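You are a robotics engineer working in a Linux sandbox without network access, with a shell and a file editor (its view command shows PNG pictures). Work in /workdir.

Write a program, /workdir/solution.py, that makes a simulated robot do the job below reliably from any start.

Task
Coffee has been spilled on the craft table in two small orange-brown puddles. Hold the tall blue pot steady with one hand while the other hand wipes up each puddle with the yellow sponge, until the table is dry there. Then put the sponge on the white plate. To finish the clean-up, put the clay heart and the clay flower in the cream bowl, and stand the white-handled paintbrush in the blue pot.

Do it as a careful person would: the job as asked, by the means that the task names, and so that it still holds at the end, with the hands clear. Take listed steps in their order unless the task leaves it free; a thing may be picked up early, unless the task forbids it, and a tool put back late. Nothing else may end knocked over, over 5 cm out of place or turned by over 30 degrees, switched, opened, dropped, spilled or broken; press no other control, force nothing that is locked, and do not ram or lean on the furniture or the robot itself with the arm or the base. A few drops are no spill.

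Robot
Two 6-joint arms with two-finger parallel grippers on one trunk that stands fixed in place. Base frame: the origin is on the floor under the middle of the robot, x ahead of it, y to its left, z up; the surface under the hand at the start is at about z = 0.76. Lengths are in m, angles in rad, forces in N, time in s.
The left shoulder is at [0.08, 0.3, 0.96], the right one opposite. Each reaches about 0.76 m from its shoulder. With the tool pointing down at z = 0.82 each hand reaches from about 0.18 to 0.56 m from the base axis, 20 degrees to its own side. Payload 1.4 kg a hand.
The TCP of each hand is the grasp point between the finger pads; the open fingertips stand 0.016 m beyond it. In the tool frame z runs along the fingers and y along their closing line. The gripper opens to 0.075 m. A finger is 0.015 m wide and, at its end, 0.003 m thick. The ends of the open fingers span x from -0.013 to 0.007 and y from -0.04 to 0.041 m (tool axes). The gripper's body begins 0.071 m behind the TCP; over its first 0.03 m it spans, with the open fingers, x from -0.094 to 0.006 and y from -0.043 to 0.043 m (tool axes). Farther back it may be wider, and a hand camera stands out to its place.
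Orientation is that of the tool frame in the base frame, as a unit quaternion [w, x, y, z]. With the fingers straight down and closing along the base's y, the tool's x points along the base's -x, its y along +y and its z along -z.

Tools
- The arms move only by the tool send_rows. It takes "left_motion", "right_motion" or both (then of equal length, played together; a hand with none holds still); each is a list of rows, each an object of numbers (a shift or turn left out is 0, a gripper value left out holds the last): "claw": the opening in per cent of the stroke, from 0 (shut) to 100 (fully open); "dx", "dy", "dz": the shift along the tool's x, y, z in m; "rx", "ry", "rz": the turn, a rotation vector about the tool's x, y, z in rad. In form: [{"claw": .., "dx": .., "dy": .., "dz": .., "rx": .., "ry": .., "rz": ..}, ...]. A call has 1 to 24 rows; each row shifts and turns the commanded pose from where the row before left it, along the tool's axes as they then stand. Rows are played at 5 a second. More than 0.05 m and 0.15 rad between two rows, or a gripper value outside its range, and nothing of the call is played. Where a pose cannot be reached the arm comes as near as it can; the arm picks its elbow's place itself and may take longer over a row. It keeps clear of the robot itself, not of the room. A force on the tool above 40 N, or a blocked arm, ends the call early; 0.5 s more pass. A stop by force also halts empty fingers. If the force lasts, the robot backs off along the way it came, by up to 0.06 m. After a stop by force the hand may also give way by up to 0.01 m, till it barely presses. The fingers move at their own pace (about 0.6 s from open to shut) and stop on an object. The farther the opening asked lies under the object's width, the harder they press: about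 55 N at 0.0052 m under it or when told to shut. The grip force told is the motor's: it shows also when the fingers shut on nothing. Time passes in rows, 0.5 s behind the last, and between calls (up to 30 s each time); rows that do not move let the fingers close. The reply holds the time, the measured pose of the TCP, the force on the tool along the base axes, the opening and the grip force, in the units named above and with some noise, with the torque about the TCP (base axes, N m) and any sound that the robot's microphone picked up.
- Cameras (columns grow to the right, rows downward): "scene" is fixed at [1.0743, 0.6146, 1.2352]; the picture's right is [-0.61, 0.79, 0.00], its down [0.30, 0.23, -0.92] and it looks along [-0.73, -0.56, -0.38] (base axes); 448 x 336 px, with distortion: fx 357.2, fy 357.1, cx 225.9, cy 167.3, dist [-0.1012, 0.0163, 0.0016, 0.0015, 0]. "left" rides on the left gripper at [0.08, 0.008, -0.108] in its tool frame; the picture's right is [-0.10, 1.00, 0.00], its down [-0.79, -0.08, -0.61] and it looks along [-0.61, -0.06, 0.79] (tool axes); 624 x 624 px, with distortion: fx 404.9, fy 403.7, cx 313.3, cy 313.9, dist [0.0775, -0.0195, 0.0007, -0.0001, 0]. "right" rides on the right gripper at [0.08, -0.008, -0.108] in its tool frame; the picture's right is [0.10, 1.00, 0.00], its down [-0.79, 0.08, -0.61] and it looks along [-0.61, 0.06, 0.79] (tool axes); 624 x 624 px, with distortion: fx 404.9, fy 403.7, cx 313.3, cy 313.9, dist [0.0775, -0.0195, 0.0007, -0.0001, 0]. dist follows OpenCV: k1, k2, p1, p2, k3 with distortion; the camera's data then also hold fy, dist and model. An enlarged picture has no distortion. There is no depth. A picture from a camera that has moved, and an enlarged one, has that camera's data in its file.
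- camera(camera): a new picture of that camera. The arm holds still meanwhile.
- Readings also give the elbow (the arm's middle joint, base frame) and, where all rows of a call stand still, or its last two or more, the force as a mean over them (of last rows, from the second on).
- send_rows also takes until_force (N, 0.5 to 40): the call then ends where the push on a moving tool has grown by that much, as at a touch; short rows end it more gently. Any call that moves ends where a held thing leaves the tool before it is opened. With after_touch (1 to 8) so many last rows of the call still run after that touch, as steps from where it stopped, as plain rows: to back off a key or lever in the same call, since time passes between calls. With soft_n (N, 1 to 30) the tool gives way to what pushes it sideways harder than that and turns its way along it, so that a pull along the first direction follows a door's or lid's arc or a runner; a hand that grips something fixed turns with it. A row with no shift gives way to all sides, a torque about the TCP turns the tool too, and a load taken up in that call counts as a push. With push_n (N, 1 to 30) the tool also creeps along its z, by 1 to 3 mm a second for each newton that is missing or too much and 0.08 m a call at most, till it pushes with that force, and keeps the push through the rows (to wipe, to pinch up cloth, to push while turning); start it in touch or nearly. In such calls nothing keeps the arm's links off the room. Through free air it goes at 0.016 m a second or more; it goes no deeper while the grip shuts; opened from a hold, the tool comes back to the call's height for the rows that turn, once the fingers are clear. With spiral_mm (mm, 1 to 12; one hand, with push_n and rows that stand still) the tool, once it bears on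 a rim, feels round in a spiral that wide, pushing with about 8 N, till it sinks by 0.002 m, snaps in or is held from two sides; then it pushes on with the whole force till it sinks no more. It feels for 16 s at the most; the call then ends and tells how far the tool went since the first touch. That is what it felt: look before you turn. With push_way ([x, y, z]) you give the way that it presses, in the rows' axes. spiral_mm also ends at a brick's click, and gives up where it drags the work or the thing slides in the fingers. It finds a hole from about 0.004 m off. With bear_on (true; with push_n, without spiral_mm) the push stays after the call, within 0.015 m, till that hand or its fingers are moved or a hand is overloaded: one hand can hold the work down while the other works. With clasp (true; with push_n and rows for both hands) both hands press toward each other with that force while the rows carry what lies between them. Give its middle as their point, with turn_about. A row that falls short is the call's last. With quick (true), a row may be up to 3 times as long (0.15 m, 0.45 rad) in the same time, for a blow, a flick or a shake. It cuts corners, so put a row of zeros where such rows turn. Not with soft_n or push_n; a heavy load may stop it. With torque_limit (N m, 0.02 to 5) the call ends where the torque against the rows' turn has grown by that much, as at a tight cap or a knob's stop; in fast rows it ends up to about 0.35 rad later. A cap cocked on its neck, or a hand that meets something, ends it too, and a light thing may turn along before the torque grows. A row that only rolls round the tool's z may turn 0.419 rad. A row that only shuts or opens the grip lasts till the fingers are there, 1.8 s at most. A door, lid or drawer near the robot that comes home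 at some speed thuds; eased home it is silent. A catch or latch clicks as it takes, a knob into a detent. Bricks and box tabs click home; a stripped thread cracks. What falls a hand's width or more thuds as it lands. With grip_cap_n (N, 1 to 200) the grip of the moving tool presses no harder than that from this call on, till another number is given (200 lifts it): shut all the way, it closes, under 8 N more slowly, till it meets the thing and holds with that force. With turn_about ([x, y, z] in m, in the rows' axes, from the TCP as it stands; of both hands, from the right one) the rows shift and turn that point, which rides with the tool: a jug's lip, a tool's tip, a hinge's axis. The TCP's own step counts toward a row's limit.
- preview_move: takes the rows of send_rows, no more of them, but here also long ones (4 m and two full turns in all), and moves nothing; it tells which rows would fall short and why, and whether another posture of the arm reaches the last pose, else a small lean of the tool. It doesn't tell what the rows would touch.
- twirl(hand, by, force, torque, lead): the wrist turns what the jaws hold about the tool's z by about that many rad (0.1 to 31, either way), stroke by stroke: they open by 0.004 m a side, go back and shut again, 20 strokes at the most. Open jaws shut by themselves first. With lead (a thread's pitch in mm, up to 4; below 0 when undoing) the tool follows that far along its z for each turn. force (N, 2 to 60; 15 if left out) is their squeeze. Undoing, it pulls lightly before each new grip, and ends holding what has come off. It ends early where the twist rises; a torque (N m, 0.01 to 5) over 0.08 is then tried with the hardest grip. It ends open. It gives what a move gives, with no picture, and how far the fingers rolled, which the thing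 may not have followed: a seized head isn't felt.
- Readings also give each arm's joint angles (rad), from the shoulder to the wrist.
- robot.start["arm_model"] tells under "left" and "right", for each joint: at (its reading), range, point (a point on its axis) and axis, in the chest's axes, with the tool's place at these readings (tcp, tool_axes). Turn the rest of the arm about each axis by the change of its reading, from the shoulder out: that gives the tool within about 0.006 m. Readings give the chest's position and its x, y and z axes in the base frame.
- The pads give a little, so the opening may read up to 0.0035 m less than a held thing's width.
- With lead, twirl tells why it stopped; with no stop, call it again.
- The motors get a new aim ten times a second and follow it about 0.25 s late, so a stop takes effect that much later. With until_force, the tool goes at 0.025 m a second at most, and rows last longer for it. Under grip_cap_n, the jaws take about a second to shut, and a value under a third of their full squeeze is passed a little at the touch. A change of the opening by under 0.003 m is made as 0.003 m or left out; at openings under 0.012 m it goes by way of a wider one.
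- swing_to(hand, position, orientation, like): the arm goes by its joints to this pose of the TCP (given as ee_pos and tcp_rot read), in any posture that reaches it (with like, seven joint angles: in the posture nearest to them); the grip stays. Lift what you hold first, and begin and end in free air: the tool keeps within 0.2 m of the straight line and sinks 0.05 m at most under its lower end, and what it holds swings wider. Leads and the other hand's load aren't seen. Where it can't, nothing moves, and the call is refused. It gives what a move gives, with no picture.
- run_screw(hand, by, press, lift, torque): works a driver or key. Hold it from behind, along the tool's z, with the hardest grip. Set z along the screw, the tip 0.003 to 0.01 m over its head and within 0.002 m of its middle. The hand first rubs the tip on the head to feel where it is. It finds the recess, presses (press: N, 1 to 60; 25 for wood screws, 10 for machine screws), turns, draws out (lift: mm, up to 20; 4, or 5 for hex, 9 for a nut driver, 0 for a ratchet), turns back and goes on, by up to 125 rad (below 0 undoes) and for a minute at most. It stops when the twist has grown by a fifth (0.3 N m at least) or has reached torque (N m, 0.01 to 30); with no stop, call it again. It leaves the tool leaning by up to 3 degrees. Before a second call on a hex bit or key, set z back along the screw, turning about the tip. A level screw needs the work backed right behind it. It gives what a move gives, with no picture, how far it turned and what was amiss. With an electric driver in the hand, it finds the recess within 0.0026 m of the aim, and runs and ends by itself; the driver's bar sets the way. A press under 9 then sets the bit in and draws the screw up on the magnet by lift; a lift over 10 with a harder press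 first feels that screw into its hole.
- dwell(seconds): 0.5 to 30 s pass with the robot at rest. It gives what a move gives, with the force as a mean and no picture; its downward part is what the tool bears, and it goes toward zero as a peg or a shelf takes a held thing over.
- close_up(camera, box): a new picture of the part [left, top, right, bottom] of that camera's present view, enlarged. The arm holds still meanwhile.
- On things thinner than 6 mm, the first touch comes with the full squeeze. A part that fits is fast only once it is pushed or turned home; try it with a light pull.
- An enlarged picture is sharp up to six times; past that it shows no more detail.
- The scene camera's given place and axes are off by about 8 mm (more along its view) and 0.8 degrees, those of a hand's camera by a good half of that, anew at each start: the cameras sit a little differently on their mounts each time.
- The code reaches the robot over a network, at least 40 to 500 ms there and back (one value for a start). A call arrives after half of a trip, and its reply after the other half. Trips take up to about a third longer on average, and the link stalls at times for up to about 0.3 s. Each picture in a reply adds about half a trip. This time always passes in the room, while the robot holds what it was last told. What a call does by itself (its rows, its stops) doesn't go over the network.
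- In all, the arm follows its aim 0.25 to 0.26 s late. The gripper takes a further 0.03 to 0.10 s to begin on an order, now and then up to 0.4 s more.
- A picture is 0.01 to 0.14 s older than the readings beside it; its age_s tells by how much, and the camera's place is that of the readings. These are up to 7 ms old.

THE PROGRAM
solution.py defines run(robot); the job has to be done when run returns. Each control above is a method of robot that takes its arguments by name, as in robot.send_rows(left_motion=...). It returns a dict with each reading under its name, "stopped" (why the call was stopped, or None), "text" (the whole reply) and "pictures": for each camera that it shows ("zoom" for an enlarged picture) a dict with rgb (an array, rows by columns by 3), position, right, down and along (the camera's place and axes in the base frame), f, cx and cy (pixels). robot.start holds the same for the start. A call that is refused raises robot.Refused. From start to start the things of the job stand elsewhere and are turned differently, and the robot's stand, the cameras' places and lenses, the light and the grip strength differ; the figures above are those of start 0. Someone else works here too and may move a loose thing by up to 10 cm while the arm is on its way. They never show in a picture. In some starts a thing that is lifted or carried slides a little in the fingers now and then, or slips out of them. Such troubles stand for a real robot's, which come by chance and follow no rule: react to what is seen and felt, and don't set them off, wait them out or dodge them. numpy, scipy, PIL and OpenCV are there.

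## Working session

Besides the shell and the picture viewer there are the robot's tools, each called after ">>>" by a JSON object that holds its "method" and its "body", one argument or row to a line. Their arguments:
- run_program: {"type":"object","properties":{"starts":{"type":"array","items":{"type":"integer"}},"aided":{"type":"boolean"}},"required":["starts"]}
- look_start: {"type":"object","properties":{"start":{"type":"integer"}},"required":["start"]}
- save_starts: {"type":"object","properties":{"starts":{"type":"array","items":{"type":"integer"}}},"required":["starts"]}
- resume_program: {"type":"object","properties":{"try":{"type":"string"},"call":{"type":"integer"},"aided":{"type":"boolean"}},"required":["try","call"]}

Start 0 reads:
time: 0.0
left_ee_pos: [0.3064, 0.3024, 1.0202]
left_tcp_rot: [0.002, -0.001, 1.0, 0.004]
left_wrist_force: [-0.7, -0.5, -0.2]
left_ft_torque: [0.0, -0.02, 0.02]
left_grip_width: 0.0751
left_finger_force: 0.0
left_joint angles: [-0.005, 0.077, 0.0, 1.587, 1.477, 1.578, -0.003]
left_elbow: [0.0998, 0.3001, 1.2231]
right_ee_pos: [0.3115, -0.2448, 1.0195]
right_tcp_rot: [0.005, 0.003, 1.0, 0.0]
right_wrist_force: [-0.1, -0.6, -1.0]
right_ft_torque: [0.02, -0.02, -0.05]
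right_grip_width: 0.0751
right_finger_force: 0.1
right_joint angles: [0.185, 0.11, 0.0, 1.55, 1.471, 1.573, 0.188]
right_elbow: [0.1079, -0.2909, 1.2221]
chest position: [0.0001, 0.0, 0.9601]
chest axes: [[1.0, -0.0004, 0.0], [0.0004, 1.0, 0.0], [0.0, 0.0, 1.0]]
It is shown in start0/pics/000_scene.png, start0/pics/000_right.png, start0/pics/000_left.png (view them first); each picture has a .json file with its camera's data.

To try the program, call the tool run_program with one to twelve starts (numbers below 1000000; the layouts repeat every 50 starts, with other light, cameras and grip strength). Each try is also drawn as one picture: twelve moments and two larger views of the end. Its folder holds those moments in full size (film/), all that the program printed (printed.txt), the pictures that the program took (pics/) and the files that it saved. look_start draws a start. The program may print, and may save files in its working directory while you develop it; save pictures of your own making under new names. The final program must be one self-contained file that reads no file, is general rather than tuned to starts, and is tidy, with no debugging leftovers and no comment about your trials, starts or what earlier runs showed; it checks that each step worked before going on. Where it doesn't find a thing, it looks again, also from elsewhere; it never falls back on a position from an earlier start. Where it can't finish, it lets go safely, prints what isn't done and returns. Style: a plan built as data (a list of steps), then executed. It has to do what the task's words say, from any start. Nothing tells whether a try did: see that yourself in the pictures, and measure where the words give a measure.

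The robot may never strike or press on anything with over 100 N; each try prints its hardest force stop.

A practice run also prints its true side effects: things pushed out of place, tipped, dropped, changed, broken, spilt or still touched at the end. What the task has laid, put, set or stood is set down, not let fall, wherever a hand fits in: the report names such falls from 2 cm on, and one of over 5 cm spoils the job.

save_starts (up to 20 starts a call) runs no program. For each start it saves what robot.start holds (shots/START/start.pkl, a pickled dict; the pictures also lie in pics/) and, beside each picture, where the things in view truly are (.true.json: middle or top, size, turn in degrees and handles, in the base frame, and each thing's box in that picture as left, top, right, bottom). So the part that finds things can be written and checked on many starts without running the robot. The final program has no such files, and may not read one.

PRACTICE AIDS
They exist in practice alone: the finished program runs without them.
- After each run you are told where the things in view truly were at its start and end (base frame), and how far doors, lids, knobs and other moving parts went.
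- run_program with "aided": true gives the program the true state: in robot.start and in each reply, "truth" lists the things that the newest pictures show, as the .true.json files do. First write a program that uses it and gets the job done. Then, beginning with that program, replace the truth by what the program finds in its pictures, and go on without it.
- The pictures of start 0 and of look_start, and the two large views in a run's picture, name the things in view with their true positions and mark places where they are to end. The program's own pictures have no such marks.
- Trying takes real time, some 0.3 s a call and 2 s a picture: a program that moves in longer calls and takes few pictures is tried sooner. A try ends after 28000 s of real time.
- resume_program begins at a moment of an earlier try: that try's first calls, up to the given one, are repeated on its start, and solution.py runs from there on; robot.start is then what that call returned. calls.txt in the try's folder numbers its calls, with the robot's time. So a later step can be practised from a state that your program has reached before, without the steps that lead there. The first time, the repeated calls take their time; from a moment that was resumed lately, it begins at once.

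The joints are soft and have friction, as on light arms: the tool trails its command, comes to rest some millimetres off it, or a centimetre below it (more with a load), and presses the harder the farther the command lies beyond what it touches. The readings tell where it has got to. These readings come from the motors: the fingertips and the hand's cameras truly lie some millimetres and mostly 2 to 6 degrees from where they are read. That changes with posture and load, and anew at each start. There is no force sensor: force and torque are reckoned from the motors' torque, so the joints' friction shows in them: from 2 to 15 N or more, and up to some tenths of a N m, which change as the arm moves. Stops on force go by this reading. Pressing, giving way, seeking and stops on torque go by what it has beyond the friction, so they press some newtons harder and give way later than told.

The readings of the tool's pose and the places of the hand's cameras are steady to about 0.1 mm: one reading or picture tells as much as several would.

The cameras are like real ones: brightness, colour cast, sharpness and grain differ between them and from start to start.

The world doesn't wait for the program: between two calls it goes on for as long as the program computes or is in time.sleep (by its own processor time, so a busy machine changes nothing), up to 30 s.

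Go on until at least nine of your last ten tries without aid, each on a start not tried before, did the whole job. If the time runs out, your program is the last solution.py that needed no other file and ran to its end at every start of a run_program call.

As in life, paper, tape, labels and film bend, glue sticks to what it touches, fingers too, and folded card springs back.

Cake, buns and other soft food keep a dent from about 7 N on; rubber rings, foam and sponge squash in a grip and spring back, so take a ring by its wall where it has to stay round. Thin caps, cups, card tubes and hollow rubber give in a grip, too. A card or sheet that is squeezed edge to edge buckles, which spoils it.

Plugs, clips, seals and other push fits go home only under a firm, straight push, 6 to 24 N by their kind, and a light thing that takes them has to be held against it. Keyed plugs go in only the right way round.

```bash
cd /workdir; ls -laR . | head -50; cat start0/pics/*.json; nproc; free -g; python3 -V
```

```text
.:
total 16
drwxr-xr-x  4 agent agent 4096 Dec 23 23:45 .
drwxr-xr-x 22 root  root  4096 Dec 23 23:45 ..
drwxr-xr-x  2 agent agent 4096 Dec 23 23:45 pics
drwxr-xr-x  3 agent agent 4096 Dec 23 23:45 start0

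./pics:
total 8
drwxr-xr-x 2 agent agent 4096 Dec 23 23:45 .
drwxr-xr-x 4 agent agent 4096 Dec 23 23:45 ..

./start0:
total 12
drwxr-xr-x 3 agent agent 4096 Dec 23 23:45 .
drwxr-xr-x 4 agent agent 4096 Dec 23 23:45 ..
drwxr-xr-x 2 agent agent 4096 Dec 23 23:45 pics

./start0/pics:
total 1380
drwxr-xr-x 2 agent agent   4096 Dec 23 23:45 .
drwxr-xr-x 3 agent agent   4096 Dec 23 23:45 ..
-rw-r--r-- 1 agent agent    278 Jan  1  1970 000_left.json
-rw-r--r-- 1 agent agent 568826 Jan  1  1970 000_left.png
-rw-r--r-- 1 agent agent    277 Jan  1  1970 000_right.json
-rw-r--r-- 1 agent agent 546677 Jan  1  1970 000_right.png
-rw-r--r-- 1 agent agent    276 Jan  1  1970 000_scene.json
-rw-r--r-- 1 agent agent 274133 Jan  1  1970 000_scene.png
{"position": [0.2259, 0.3096, 1.1283], "right": [0.0957, 0.9954, 0.0074], "down": [0.7861, -0.0801, 0.6128], "along": [0.6106, -0.0528, -0.7901], "f": 404.9, "cx": 313.3, "cy": 313.9, "fy": 403.7, "dist": [0.0775, -0.0195, 0.0007, -0.0001, 0], "model": "radial", "age_s": 0.026}{"position": [0.2296, -0.2522, 1.1264], "right": [-0.093, 0.9957, -0.0003], "down": [0.7823, 0.0733, 0.6187], "along": [0.616, 0.0573, -0.7857], "f": 404.9, "cx": 313.3, "cy": 313.9, "fy": 403.7, "dist": [0.0775, -0.0195, 0.0007, -0.0001, 0], "model": "radial", "age_s": 0.044}{"position": [1.0743, 0.6146, 1.2352], "right": [-0.6102, 0.7922, 0.0], "down": [0.3036, 0.2338, -0.9237], "along": [-0.7318, -0.5636, -0.3832], "f": 357.2, "cx": 225.9, "cy": 167.3, "fy": 357.1, "dist": [-0.1012, 0.0163, 0.0016, 0.0015, 0], "model": "radial", "age_s": 0.045}2
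               total        used        free      shared  buff/cache   available
Mem:               3           0           3           0           0           3
Swap:              0           0           0
Python 3.13.15
```

View /workdir/start0/pics/000_scene.png

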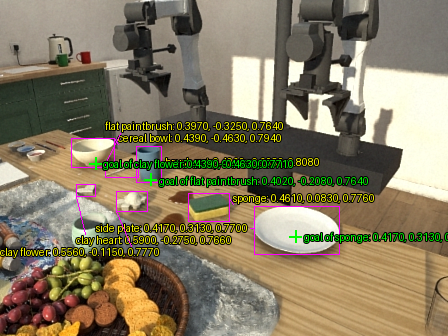

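View /workdir/start0/pics/000_right.png

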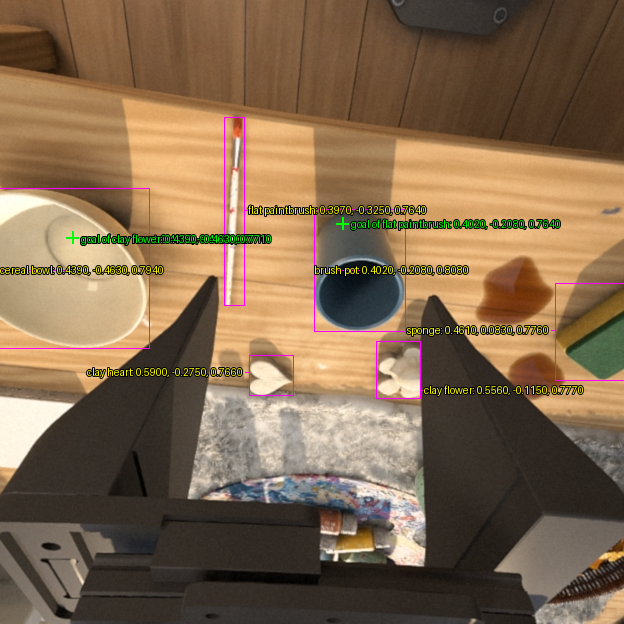

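View /workdir/start0/pics/000_left.png

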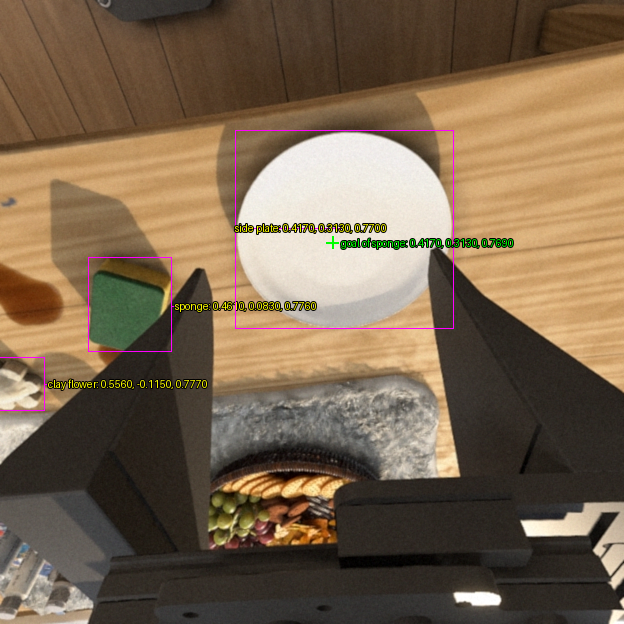

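>>> {"method": "save_starts", "body": {
  "starts": [0,1,2,3,4,5,6,7,8,9,10,11,12,13,14,15,16,17,18,19]
}}

```text
shots/0: start.pkl, pics/000_scene.true.json, pics/000_right.true.json, pics/000_left.true.json
shots/1: start.pkl, pics/000_scene.true.json, pics/000_right.true.json, pics/000_left.true.json
shots/2: start.pkl, pics/000_scene.true.json, pics/000_right.true.json, pics/000_left.true.json
shots/3: start.pkl, pics/000_scene.true.json, pics/000_right.true.json, pics/000_left.true.json
shots/4: start.pkl, pics/000_scene.true.json, pics/000_right.true.json, pics/000_left.true.json
shots/5: start.pkl, pics/000_scene.true.json, pics/000_right.true.json, pics/000_left.true.json
shots/6: start.pkl, pics/000_scene.true.json, pics/000_right.true.json, pics/000_left.true.json
shots/7: start.pkl, pics/000_scene.true.json, pics/000_right.true.json, pics/000_left.true.json
shots/8: start.pkl, pics/000_scene.true.json, pics/000_right.true.json, pics/000_left.true.json
shots/9: start.pkl, pics/000_scene.true.json, pics/000_right.true.json, pics/000_left.true.json
shots/10: start.pkl, pics/000_scene.true.json, pics/000_right.true.json, pics/000_left.true.json
shots/11: start.pkl, pics/000_scene.true.json, pics/000_right.true.json, pics/000_left.true.json
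shots/12: start.pkl, pics/000_scene.true.json, pics/000_right.true.json, pics/000_left.true.json
shots/13: start.pkl, pics/000_scene.true.json, pics/000_right.true.json, pics/000_left.true.json
shots/14: start.pkl, pics/000_scene.true.json, pics/000_right.true.json, pics/000_left.true.json
shots/15: start.pkl, pics/000_scene.true.json, pics/000_right.true.json, pics/000_left.true.json
shots/16: start.pkl, pics/000_scene.true.json, pics/000_right.true.json, pics/000_left.true.json
shots/17: start.pkl, pics/000_scene.true.json, pics/000_right.true.json, pics/000_left.true.json
shots/18: start.pkl, pics/000_scene.true.json, pics/000_right.true.json, pics/000_left.true.json
shots/19: start.pkl, pics/000_scene.true.json, pics/000_right.true.json, pics/000_left.true.json
```

```bash
cd /workdir; ls shots/0 shots/0/pics; for c in scene right left; do cat shots/0/pics/000_$c.true.json; echo; done; python3 -c "
import pickle
s=pickle.load(open('shots/0/start.pkl','rb'))
for k,v in s.items():
    if k=='pictures':
        for c,p in v.items():
            print(c,{a:(b if a!='rgb' else b.shape) for a,b in p.items()})
    else: print(k,repr(v))
"; python3 -c "import cv2,scipy,numpy;print(cv2.__version__,scipy.__version__,numpy.__version__)"; pip list 2>/dev/null
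```

```text
shots/0:
pics
start.pkl

shots/0/pics:
000_left.json
000_left.png
000_left.true.json
000_right.json
000_right.png
000_right.true.json
000_scene.json
000_scene.png
000_scene.true.json
{"time_s": 0.0, "things": [{"name": "brush pot", "centre": [0.402, -0.208, 0.808], "size": [0.072, 0.07, 0.095], "yaw": 84.0, "tilt": 0, "foot_top_z": [0.76, 0.855], "box": [136, 146, 161, 182]}, {"name": "sponge", "centre": [0.461, 0.083, 0.776], "corners": [[0.485, 0.035, 0.777], [0.515, 0.087, 0.763], [0.437, 0.131, 0.763], [0.407, 0.079, 0.763]], "top_z": 0.792, "box": [188, 193, 229, 221]}, {"name": "side plate", "centre": [0.417, 0.313, 0.77], "size": [0.2, 0.197, 0.02], "yaw": 26.0, "tilt": 0, "foot_top_z": [0.76, 0.78], "box": [254, 206, 339, 254]}, {"name": "clay heart", "centre": [0.59, -0.275, 0.766], "size": [0.057, 0.053, 0.012], "yaw": 180.0, "tilt": 0, "foot_top_z": [0.76, 0.772], "box": [76, 184, 95, 196]}, {"name": "cereal bowl", "centre": [0.439, -0.463, 0.794], "size": [0.15, 0.148, 0.068], "yaw": -68.0, "tilt": 0, "foot_top_z": [0.76, 0.828], "box": [71, 138, 114, 167]}, {"name": "clay flower", "centre": [0.556, -0.115, 0.777], "size": [0.073, 0.082, 0.035], "yaw": -118.0, "tilt": 0, "foot_top_z": [0.76, 0.795], "box": [116, 191, 147, 211]}, {"name": "flat paintbrush", "centre": [0.397, -0.325, 0.764], "size": [0.186, 0.007, 0.007], "yaw": 177.0, "tilt": 0, "foot_top_z": [0.76, 0.767], "box": [105, 163, 138, 177]}, {"name": "brush pot", "top": [0.402, -0.208, 0.764], "size": [0.045, 0.045], "yaw": 84.0}]}
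{"time_s": 0.0, "things": [{"name": "brush pot", "centre": [0.402, -0.208, 0.808], "size": [0.072, 0.07, 0.095], "yaw": 84.0, "tilt": 0, "foot_top_z": [0.76, 0.855], "box": [314, 209, 405, 331]}, {"name": "sponge", "centre": [0.461, 0.083, 0.776], "corners": [[0.485, 0.035, 0.777], [0.515, 0.087, 0.763], [0.437, 0.131, 0.763], [0.407, 0.079, 0.763]], "top_z": 0.792, "box": [555, 283, 632, 380]}, {"name": "side plate", "centre": [0.417, 0.313, 0.77], "size": [0.2, 0.197, 0.02], "yaw": 26.0, "tilt": 0, "foot_top_z": [0.76, 0.78]}, {"name": "clay heart", "centre": [0.59, -0.275, 0.766], "size": [0.057, 0.053, 0.012], "yaw": 180.0, "tilt": 0, "foot_top_z": [0.76, 0.772], "box": [249, 355, 293, 395]}, {"name": "cereal bowl", "centre": [0.439, -0.463, 0.794], "size": [0.15, 0.148, 0.068], "yaw": -68.0, "tilt": 0, "foot_top_z": [0.76, 0.828], "box": [-6, 188, 149, 348]}, {"name": "clay flower", "centre": [0.556, -0.115, 0.777], "size": [0.073, 0.082, 0.035], "yaw": -118.0, "tilt": 0, "foot_top_z": [0.76, 0.795], "box": [376, 341, 420, 398]}, {"name": "flat paintbrush", "centre": [0.397, -0.325, 0.764], "size": [0.186, 0.007, 0.007], "yaw": 177.0, "tilt": 0, "foot_top_z": [0.76, 0.767], "box": [224, 117, 244, 305]}, {"name": "brush pot", "top": [0.402, -0.208, 0.764], "size": [0.045, 0.045], "yaw": 84.0}]}
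{"time_s": 0.0, "things": [{"name": "brush pot", "centre": [0.402, -0.208, 0.808], "size": [0.072, 0.07, 0.095], "yaw": 84.0, "tilt": 0, "foot_top_z": [0.76, 0.855]}, {"name": "sponge", "centre": [0.461, 0.083, 0.776], "corners": [[0.485, 0.035, 0.777], [0.515, 0.087, 0.763], [0.437, 0.131, 0.763], [0.407, 0.079, 0.763]], "top_z": 0.792, "box": [88, 257, 171, 351]}, {"name": "side plate", "centre": [0.417, 0.313, 0.77], "size": [0.2, 0.197, 0.02], "yaw": 26.0, "tilt": 0, "foot_top_z": [0.76, 0.78], "box": [235, 130, 453, 328]}, {"name": "clay heart", "centre": [0.59, -0.275, 0.766], "size": [0.057, 0.053, 0.012], "yaw": 180.0, "tilt": 0, "foot_top_z": [0.76, 0.772]}, {"name": "cereal bowl", "centre": [0.439, -0.463, 0.794], "size": [0.15, 0.148, 0.068], "yaw": -68.0, "tilt": 0, "foot_top_z": [0.76, 0.828]}, {"name": "clay flower", "centre": [0.556, -0.115, 0.777], "size": [0.073, 0.082, 0.035], "yaw": -118.0, "tilt": 0, "foot_top_z": [0.76, 0.795], "box": [-6, 357, 44, 410]}, {"name": "flat paintbrush", "centre": [0.397, -0.325, 0.764], "size": [0.186, 0.007, 0.007], "yaw": 177.0, "tilt": 0, "foot_top_z": [0.76, 0.767]}, {"name": "brush pot", "top": [0.402, -0.208, 0.764], "size": [0.045, 0.045], "yaw": 84.0}]}
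stopped None
text 'time: 0.0\nleft_ee_pos: [0.3064, 0.3024, 1.0202]\nleft_tcp_rot: [0.002, -0.001, 1.0, 0.004]\nleft_wrist_force: [-0.7, -0.5, -0.2]\nleft_ft_torque: [0.0, -0.02, 0.02]\nleft_grip_width: 0.0751\nleft_finger_force: 0.0\nleft_joint angles: [-0.005, 0.077, 0.0, 1.587, 1.477, 1.578, -0.003]\nleft_elbow: [0.0998, 0.3001, 1.2231]\nright_ee_pos: [0.3115, -0.2448, 1.0195]\nright_tcp_rot: [0.005, 0.003, 1.0, 0.0]\nright_wrist_force: [-0.1, -0.6, -1.0]\nright_ft_torque: [0.02, -0.02, -0.05]\nright_grip_width: 0.0751\nright_finger_force: 0.1\nright_joint angles: [0.185, 0.11, 0.0, 1.55, 1.471, 1.573, 0.188]\nright_elbow: [0.1079, -0.2909, 1.2221]\nchest position: [0.0001, 0.0, 0.9601]\nchest axes: [[1.0, -0.0004, 0.0], [0.0004, 1.0, 0.0], [0.0, 0.0, 1.0]]'
time 0.0
left_ee_pos [0.3064, 0.3024, 1.0202]
left_tcp_rot [0.002, -0.001, 1.0, 0.004]
left_wrist_force [-0.7, -0.5, -0.2]
left_ft_torque [0.0, -0.02, 0.02]
left_grip_width 0.0751
left_finger_force 0.0
left_joint angles [-0.005, 0.077, 0.0, 1.587, 1.477, 1.578, -0.003]
left_elbow [0.0998, 0.3001, 1.2231]
right_ee_pos [0.3115, -0.2448, 1.0195]
right_tcp_rot [0.005, 0.003, 1.0, 0.0]
right_wrist_force [-0.1, -0.6, -1.0]
right_ft_torque [0.02, -0.02, -0.05]
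right_grip_width 0.0751
right_finger_force 0.1
right_joint angles [0.185, 0.11, 0.0, 1.55, 1.471, 1.573, 0.188]
right_elbow [0.1079, -0.2909, 1.2221]
chest position [0.0001, 0.0, 0.9601]
chest axes [[1.0, -0.0004, 0.0], [0.0004, 1.0, 0.0], [0.0, 0.0, 1.0]]
scene {'position': array([1.0743, 0.6146, 1.2352]), 'right': array([-0.6102,  0.7922,  0.    ]), 'down': array([ 0.3036,  0.2338, -0.9237]), 'along': array([-0.7318, -0.5636, -0.3832]), 'f': 357.2, 'cx': 225.9, 'cy': 167.3, 'fy': 357.1, 'dist': array([-0.1012,  0.0163,  0.0016,  0.0015,  0.    ]), 'model': 'radial', 'age_s': 0.045, 'rgb': (336, 448, 3)}
right {'position': array([ 0.2296, -0.2522,  1.1264]), 'right': array([-9.300e-02,  9.957e-01, -3.000e-04]), 'down': array([0.7823, 0.0733, 0.6187]), 'along': array([ 0.616 ,  0.0573, -0.7857]), 'f': 404.9, 'cx': 313.3, 'cy': 313.9, 'fy': 403.7, 'dist': array([ 0.0775, -0.0195,  0.0007, -0.0001,  0.    ]), 'model': 'radial', 'age_s': 0.044, 'rgb': (624, 624, 3)}
left {'position': array([0.2259, 0.3096, 1.1283]), 'right': array([0.0957, 0.9954, 0.0074]), 'down': array([ 0.7861, -0.0801,  0.6128]), 'along': array([ 0.6106, -0.0528, -0.7901]), 'f': 404.9, 'cx': 313.3, 'cy': 313.9, 'fy': 403.7, 'dist': array([ 0.0775, -0.0195,  0.0007, -0.0001,  0.    ]), 'model': 'radial', 'age_s': 0.026, 'rgb': (624, 624, 3)}
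arm_model {'left': {'at': [-0.00471, 0.07592, 0.0, 1.58581, 1.47707, 1.5783, -0.00297], 'range': [[-2.58309, 3.01942], [-1.53589, 2.05949], [0.0, 0.0], [0.03491, 3.05433], [-1.53589, 1.53589], [0.03491, 3.10669], [-2.05949, 2.05949]], 'point': [[0.06, 0.3, -0.0409], [0.08, 0.3001, 0.0], [0.08, 0.3001, 0.0], [0.1, 0.3002, 0.2632], [0.3495, 0.3014, 0.3008], [0.3892, 0.3016, 0.2269], [0.3498, 0.3016, 0.1915]], 'axis': [[0.0, 0.0, -1.0], [-0.0048, 1.0, 0.0], [0.0, 0.0, 0.0], [-0.0048, 1.0, 0.0], [-0.0048, 1.0, 0.0], [1.0, 0.0048, 0.0029], [-0.0029, -0.0075, 1.0]], 'slides': [False, False, False, False, False, False, False], 'tcp': [0.3062, 0.3025, 0.0603], 'tool_axes': [[-1.0, -0.0019, -0.0029], [-0.0019, 1.0, 0.0075], [0.0029, 0.0075, -1.0]]}, 'right': {'at': [0.18483, 0.11048, 0.0, 1.54985, 1.47166, 1.57184, 0.18884], 'range': [[-2.58309, 3.01942], [-1.53589, 2.05949], [0.0, 0.0], [0.03491, 3.05433], [-1.53589, 1.53589], [0.03491, 3.10669], [-2.05949, 2.05949]], 'point': [[0.06, -0.3, -0.0409], [0.0797, -0.2963, 0.0], [0.0797, -0.2963, 0.0], [0.1083, -0.291, 0.2624], [0.3534, -0.2451, 0.3003], [0.3929, -0.2378, 0.2267], [0.3544, -0.245, 0.191]], 'axis': [[0.0, 0.0, 1.0], [-0.1838, 0.983, 0.0], [0.0, 0.0, 0.0], [-0.1838, 0.983, 0.0], [-0.1838, 0.983, 0.0], [-0.9829, -0.1838, -0.0097], [0.0097, 0.0008, -1.0]], 'slides': [False, False, False, False, False, False, False], 'tcp': [0.3117, -0.2447, 0.0596], 'tool_axes': [[-0.9999, 0.004, -0.0097], [0.004, 1.0, 0.0008], [0.0097, 0.0008, -1.0]]}}
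4.12.0 1.16.1 2.3.5
```

>>> {"method": "save_starts", "body": {
  "starts": [20,21,22,23,24,25,26,27,28,29,30,31,32,33,34,35,36,37,38,39]
}}

```text
shots/20: start.pkl, pics/000_scene.true.json, pics/000_right.true.json, pics/000_left.true.json
shots/21: start.pkl, pics/000_scene.true.json, pics/000_right.true.json, pics/000_left.true.json
shots/22: start.pkl, pics/000_scene.true.json, pics/000_right.true.json, pics/000_left.true.json
shots/23: start.pkl, pics/000_scene.true.json, pics/000_right.true.json, pics/000_left.true.json
shots/24: start.pkl, pics/000_scene.true.json, pics/000_right.true.json, pics/000_left.true.json
shots/25: start.pkl, pics/000_scene.true.json, pics/000_right.true.json, pics/000_left.true.json
shots/26: start.pkl, pics/000_scene.true.json, pics/000_right.true.json, pics/000_left.true.json
shots/27: start.pkl, pics/000_scene.true.json, pics/000_right.true.json, pics/000_left.true.json
shots/28: start.pkl, pics/000_scene.true.json, pics/000_right.true.json, pics/000_left.true.json
shots/29: start.pkl, pics/000_scene.true.json, pics/000_right.true.json, pics/000_left.true.json
shots/30: start.pkl, pics/000_scene.true.json, pics/000_right.true.json, pics/000_left.true.json
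shots/31: start.pkl, pics/000_scene.true.json, pics/000_right.true.json, pics/000_left.true.json
shots/32: start.pkl, pics/000_scene.true.json, pics/000_right.true.json, pics/000_left.true.json
shots/33: start.pkl, pics/000_scene.true.json, pics/000_right.true.json, pics/000_left.true.json
shots/34: start.pkl, pics/000_scene.true.json, pics/000_right.true.json, pics/000_left.true.json
shots/35: start.pkl, pics/000_scene.true.json, pics/000_right.true.json, pics/000_left.true.json
shots/36: start.pkl, pics/000_scene.true.json, pics/000_right.true.json, pics/000_left.true.json
shots/37: start.pkl, pics/000_scene.true.json, pics/000_right.true.json, pics/000_left.true.json
shots/38: start.pkl, pics/000_scene.true.json, pics/000_right.true.json, pics/000_left.true.json
shots/39: start.pkl, pics/000_scene.true.json, pics/000_right.true.json, pics/000_left.true.json
```

```bash
cd /workdir; mkdir -p dev out; cat > dev/overview.py <<'E'
import pickle,json,sys,numpy as np,cv2
def truth(s):
    d={}
    for c in('scene','right','left'):
        for t in json.load(open(f'/workdir/shots/{s}/pics/000_{c}.true.json'))['things']:
            if 'top' in t: continue
            d.setdefault(t['name'],t)
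    return d
if __name__=='__main__':
  for s in range(40):
    d=truth(s)
    st=pickle.load(open(f'shots/{s}/start.pkl','rb'))
    print(s,st['left_ee_pos'],st['right_ee_pos'],st['chest position'],st['scene']['position'])
    for n,t in sorted(d.items()):
        print('   ',n,t['centre'],t.get('size'),t.get('yaw'),t.get('tilt'),t.get('foot_top_z'),t.get('top_z'))
E
python3 dev/overview.py | head -170
```

```text
Traceback (most recent call last):
  File "/workdir/dev/overview.py", line 13, in <module>
    print(s,st['left_ee_pos'],st['right_ee_pos'],st['chest position'],st['scene']['position'])
                                                                      ~~^^^^^^^^^
KeyError: 'scene'
```

```bash
cd /workdir; sed -i "s/st\['scene'\]/st['pictures']['scene']/" dev/overview.py; python3 dev/overview.py | head -64; python3 - <<'E'
import sys; sys.path.insert(0,'dev')
from overview import *
import collections
D=collections.defaultdict(list)
for s in range(40):
    d=truth(s)
    for n,t in d.items(): D[n].append(t['centre']+(t.get('size') or [0,0,0])+[t.get('yaw',0)]+t.get('foot_top_z',[0,t.get('top_z')]))
np.set_printoptions(precision=3,suppress=True,linewidth=150)
for n,v in D.items():
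    v=np.array(v); print(n,len(v)); print(v.min(0)); print(v.max(0))
E
```

```text
0 [0.3064, 0.3024, 1.0202] [0.3115, -0.2448, 1.0195] [0.0001, 0.0, 0.9601] [1.0743 0.6146 1.2352]
    brush pot [0.402, -0.208, 0.808] [0.072, 0.07, 0.095] 84.0 0 [0.76, 0.855] None
    cereal bowl [0.439, -0.463, 0.794] [0.15, 0.148, 0.068] -68.0 0 [0.76, 0.828] None
    clay flower [0.556, -0.115, 0.777] [0.073, 0.082, 0.035] -118.0 0 [0.76, 0.795] None
    clay heart [0.59, -0.275, 0.766] [0.057, 0.053, 0.012] 180.0 0 [0.76, 0.772] None
    flat paintbrush [0.397, -0.325, 0.764] [0.186, 0.007, 0.007] 177.0 0 [0.76, 0.767] None
    side plate [0.417, 0.313, 0.77] [0.2, 0.197, 0.02] 26.0 0 [0.76, 0.78] None
    sponge [0.461, 0.083, 0.776] None None None None 0.792
1 [0.3053, 0.2997, 1.019] [0.3165, -0.2388, 1.0194] [-0.0001, 0.0001, 0.9599] [ 1.255  -0.5517  1.36  ]
    brush pot [0.469, -0.256, 0.808] [0.072, 0.07, 0.095] -110.0 0 [0.76, 0.855] None
    cereal bowl [0.467, -0.471, 0.794] [0.15, 0.148, 0.068] 133.0 0 [0.76, 0.828] None
    clay flower [0.613, -0.138, 0.777] [0.073, 0.082, 0.035] -165.0 0 [0.76, 0.795] None
    clay heart [0.64, -0.275, 0.766] [0.057, 0.053, 0.012] 180.0 0 [0.76, 0.772] None
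    flat paintbrush [0.417, -0.33, 0.764] [0.186, 0.007, 0.007] 179.0 0 [0.76, 0.767] None
    side plate [0.544, 0.375, 0.77] [0.2, 0.197, 0.02] -92.0 0 [0.76, 0.78] None
    sponge [0.498, 0.09, 0.776] None None None None 0.792
2 [0.263, 0.076, 1.0195] [0.2791, -0.1811, 1.0191] [-0.0, 0.0002, 0.9601] [1.049  0.7077 1.2619]
    brush pot [0.467, -0.101, 0.808] [0.072, 0.07, 0.095] -35.0 0 [0.76, 0.855] None
    cereal bowl [0.518, -0.438, 0.794] [0.15, 0.148, 0.068] 139.0 0 [0.76, 0.828] None
    clay flower [0.57, -0.067, 0.777] [0.073, 0.082, 0.035] -178.0 0 [0.76, 0.795] None
    clay heart [0.59, -0.225, 0.766] [0.057, 0.053, 0.012] 180.0 0 [0.76, 0.772] None
    flat paintbrush [0.358, -0.163, 0.764] [0.186, 0.007, 0.007] -86.0 0 [0.76, 0.767] None
    side plate [0.492, 0.347, 0.77] [0.2, 0.197, 0.02] 157.0 0 [0.76, 0.78] None
    sponge [0.463, 0.148, 0.776] None None None None 0.792
3 [0.2563, 0.0946, 1.0195] [0.2439, -0.4787, 1.0184] [-0.0001, -0.0002, 0.96] [0.8107 0.7792 1.3003]
    brush pot [0.565, -0.129, 0.808] [0.072, 0.07, 0.095] -41.0 0 [0.76, 0.855] None
    cereal bowl [0.389, -0.38, 0.794] [0.15, 0.148, 0.068] -6.0 0 [0.76, 0.828] None
    clay flower [0.558, -0.022, 0.777] [0.073, 0.082, 0.035] 88.0 0 [0.76, 0.795] None
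    clay heart [0.59, -0.225, 0.766] [0.057, 0.053, 0.012] 180.0 0 [0.76, 0.772] None
    fine paintbrush [0.43, -0.733, 0.764] [0.186, 0.007, 0.007] -89.0 0 [0.76, 0.767] None
    flat paintbrush [0.41, -0.182, 0.764] [0.186, 0.007, 0.007] -156.0 0 [0.76, 0.767] None
    red paint dish [0.55, -0.63, 0.773] [0.066, 0.064, 0.025] 180.0 0 [0.76, 0.785] None
    side plate [0.413, 0.34, 0.77] [0.2, 0.197, 0.02] -100.0 0 [0.76, 0.78] None
    sponge [0.46, 0.152, 0.776] None None None None 0.792
    wide paintbrush [0.47, -0.733, 0.764] [0.186, 0.016, 0.007] -89.0 0 [0.76, 0.767] None
4 [0.2614, 0.0758, 1.02] [0.2434, -0.4852, 1.0184] [0.0, 0.0003, 0.9601] [0.1139 0.8449 1.1394]
    brush pot [0.472, -0.16, 0.808] [0.072, 0.07, 0.095] 76.0 0 [0.76, 0.855] None
    cereal bowl [0.487, -0.366, 0.794] [0.15, 0.148, 0.068] 86.0 0 [0.76, 0.828] None
    clay flower [0.631, -0.13, 0.777] [0.073, 0.082, 0.035] 180.0 0 [0.76, 0.795] None
    clay heart [0.64, -0.225, 0.766] [0.057, 0.053, 0.012] 180.0 0 [0.76, 0.772] None
    fine paintbrush [0.48, -0.733, 0.764] [0.186, 0.007, 0.007] -89.0 0 [0.76, 0.767] None
    flat paintbrush [0.563, -0.124, 0.764] [0.186, 0.007, 0.007] 88.0 0 [0.76, 0.767] None
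    side plate [0.465, 0.313, 0.77] [0.2, 0.197, 0.02] -169.0 0 [0.76, 0.78] None
    sponge [0.481, 0.134, 0.776] None None None None 0.792
5 [0.2642, 0.0706, 1.0201] [0.3167, -0.2377, 1.0195] [-0.0, 0.0, 0.9598] [ 1.2491 -0.6346  1.1598]
    brush pot [0.468, -0.198, 0.808] [0.072, 0.07, 0.095] -176.0 0 [0.76, 0.855] None
    cereal bowl [0.562, -0.506, 0.794] [0.15, 0.148, 0.068] -74.0 0 [0.76, 0.828] None
    clay flower [0.601, -0.165, 0.777] [0.073, 0.082, 0.035] 85.0 0 [0.76, 0.795] None
    clay heart [0.64, -0.275, 0.766] [0.057, 0.053, 0.012] 180.0 0 [0.76, 0.772] None
    flat paintbrush [0.499, -0.297, 0.764] [0.186, 0.007, 0.007] 153.0 0 [0.76, 0.767] None
    side plate [0.462, 0.295, 0.77] [0.2, 0.197, 0.02] -6.0 0 [0.76, 0.78] None
    sponge [0.501, 0.108, 0.776] None None None None 0.792
6 [0.3059, 0.2987, 1.0185] [0.2746, -0.192, 1.0191] [-0.0, 0.0, 0.96] [ 1.247  -0.681   1.2596]
    brush pot [0.455, -0.201, 0.808] [0.072, 0.07, 0.095] -141.0 0 [0.76, 0.855] None
    cereal bowl [0.542, -0.501, 0.794] [0.15, 0.148, 0.068] 129.0 0 [0.76, 0.828] None
    clay flower [0.66, -0.121, 0.777] [0.073, 0.082, 0.035] 168.0 0 [0.76, 0.795] None
    clay heart [0.69, -0.275, 0.766] [0.057, 0.053, 0.012] 180.0 0 [0.76, 0.772] None
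    flat paintbrush [0.576, -0.36, 0.764] [0.186, 0.007, 0.007] 176.0 0 [0.76, 0.767] None
    side plate [0.548, 0.276, 0.77] [0.2, 0.197, 0.02] 115.0 0 [0.76, 0.78] None
    sponge [0.547, 0.09, 0.776] None None None None 0.792
7 [0.2622, 0.0787, 1.0198] [0.2997, -0.1548, 1.0226] [-0.0001, -0.0001, 0.9599] [0.1875 0.8777 1.3275]
    brush pot [0.426, -0.12, 0.808] [0.072, 0.07, 0.095] -148.0 0 [0.76, 0.855] None
    cereal bowl [0.521, -0.453, 0.794] [0.15, 0.148, 0.068] -16.0 0 [0.76, 0.828] None
    clay flower [0.629, -0.037, 0.777] [0.073, 0.082, 0.035] 52.0 0 [0.76, 0.795] None
brush pot 40
[   0.378   -0.293    0.808    0.072    0.07     0.095 -176.       0.76     0.855]
[  0.597  -0.048   0.808   0.072   0.07    0.095 180.      0.76    0.855]
sponge 40
[0.433 0.081 0.776 0.    0.    0.    0.    0.    0.792]
[0.562 0.201 0.776 0.    0.    0.    0.    0.    0.792]
side plate 40
[   0.388    0.259    0.77     0.2      0.197    0.02  -169.       0.76     0.78 ]
[  0.615   0.471   0.77    0.2     0.197   0.02  170.      0.76    0.78 ]
clay heart 40
[   0.54    -0.322    0.766    0.057    0.053    0.012 -175.       0.76     0.772]
[  0.69   -0.166   0.766   0.057   0.053   0.012 180.      0.76    0.772]
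cereal bowl 40
[   0.389   -0.508    0.794    0.15     0.148    0.068 -176.       0.76     0.828]
[  0.638  -0.283   0.794   0.15    0.148   0.068 179.      0.76    0.828]
clay flower 40
[   0.471   -0.221    0.777    0.073    0.082    0.035 -178.       0.76     0.795]
[  0.681  -0.015   0.777   0.073   0.082   0.035 180.      0.76    0.795]
flat paintbrush 40
[   0.323   -0.36     0.764    0.186    0.007    0.007 -180.       0.76     0.767]
[  0.603  -0.1     0.764   0.186   0.007   0.007 180.      0.76    0.767]
fine paintbrush 9
[  0.43   -0.783   0.764   0.186   0.007   0.007 -89.      0.76    0.767]
[  0.48   -0.683   0.764   0.186   0.007   0.007 -89.      0.76    0.767]
red paint dish 6
[  0.55   -0.68    0.773   0.066   0.064   0.025 180.      0.76    0.785]
[  0.6    -0.58    0.773   0.066   0.064   0.025 180.      0.76    0.785]
wide paintbrush 5
[  0.47   -0.733   0.764   0.186   0.016   0.007 -89.      0.76    0.767]
[  0.52   -0.683   0.764   0.186   0.016   0.007 -89.      0.76    0.767]
left table drawer 1
[0.53 0.33 0.653 0 0 0 0 0 None]
[0.53 0.33 0.653 0 0 0 0 0 None]Traceback (most recent call last):
  File "/workdir/dev/overview.py", line 15, in <module>
    print('   ',n,t['centre'],t.get('size'),t.get('yaw'),t.get('tilt'),t.get('foot_top_z'),t.get('top_z'))
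    ~~~~~^^^^^^^^^^^^^^^^^^^^^^^^^^^^^^^^^^^^^^^^^^^^^^^^^^^^^^^^^^^^^^^^^^^^^^^^^^^^^^^^^^^^^^^^^^^^^^^^^
BrokenPipeError: [Errno 32] Broken pipe
```

```bash
cd /workdir; cat > dev/sheet.py <<'E'
import sys,cv2,numpy as np
def sheet(files,out,cols,w):
    ims=[]
    for f in files:
        im=cv2.imread(f) if isinstance(f,str) else f
        h=int(round(im.shape[0]*w/im.shape[1])); im=cv2.resize(im,(w,h),interpolation=cv2.INTER_AREA)
        if isinstance(f,str): cv2.putText(im,f[-28:],(2,12),0,0.4,(0,255,0),1)
        ims.append(im)
    H=max(i.shape[0] for i in ims)
    ims=[np.pad(i,((0,H-i.shape[0]),(0,0),(0,0))) for i in ims]
    while len(ims)%cols: ims.append(np.zeros_like(ims[0]))
    cv2.imwrite(out,np.vstack([np.hstack(ims[i:i+cols]) for i in range(0,len(ims),cols)]))
if __name__=='__main__':
    sheet(sys.argv[4:],sys.argv[1],int(sys.argv[2]),int(sys.argv[3]))
E
python3 dev/sheet.py out/a.jpg 4 400 $(for s in 1 2 3 4 5 6; do echo shots/$s/pics/000_right.png shots/$s/pics/000_left.png; done); python3 dev/sheet.py out/b.jpg 3 448 $(for s in 0 1 2 3 4 5 6 7 8; do echo shots/$s/pics/000_scene.png; done)
```

```text
(no output)
```

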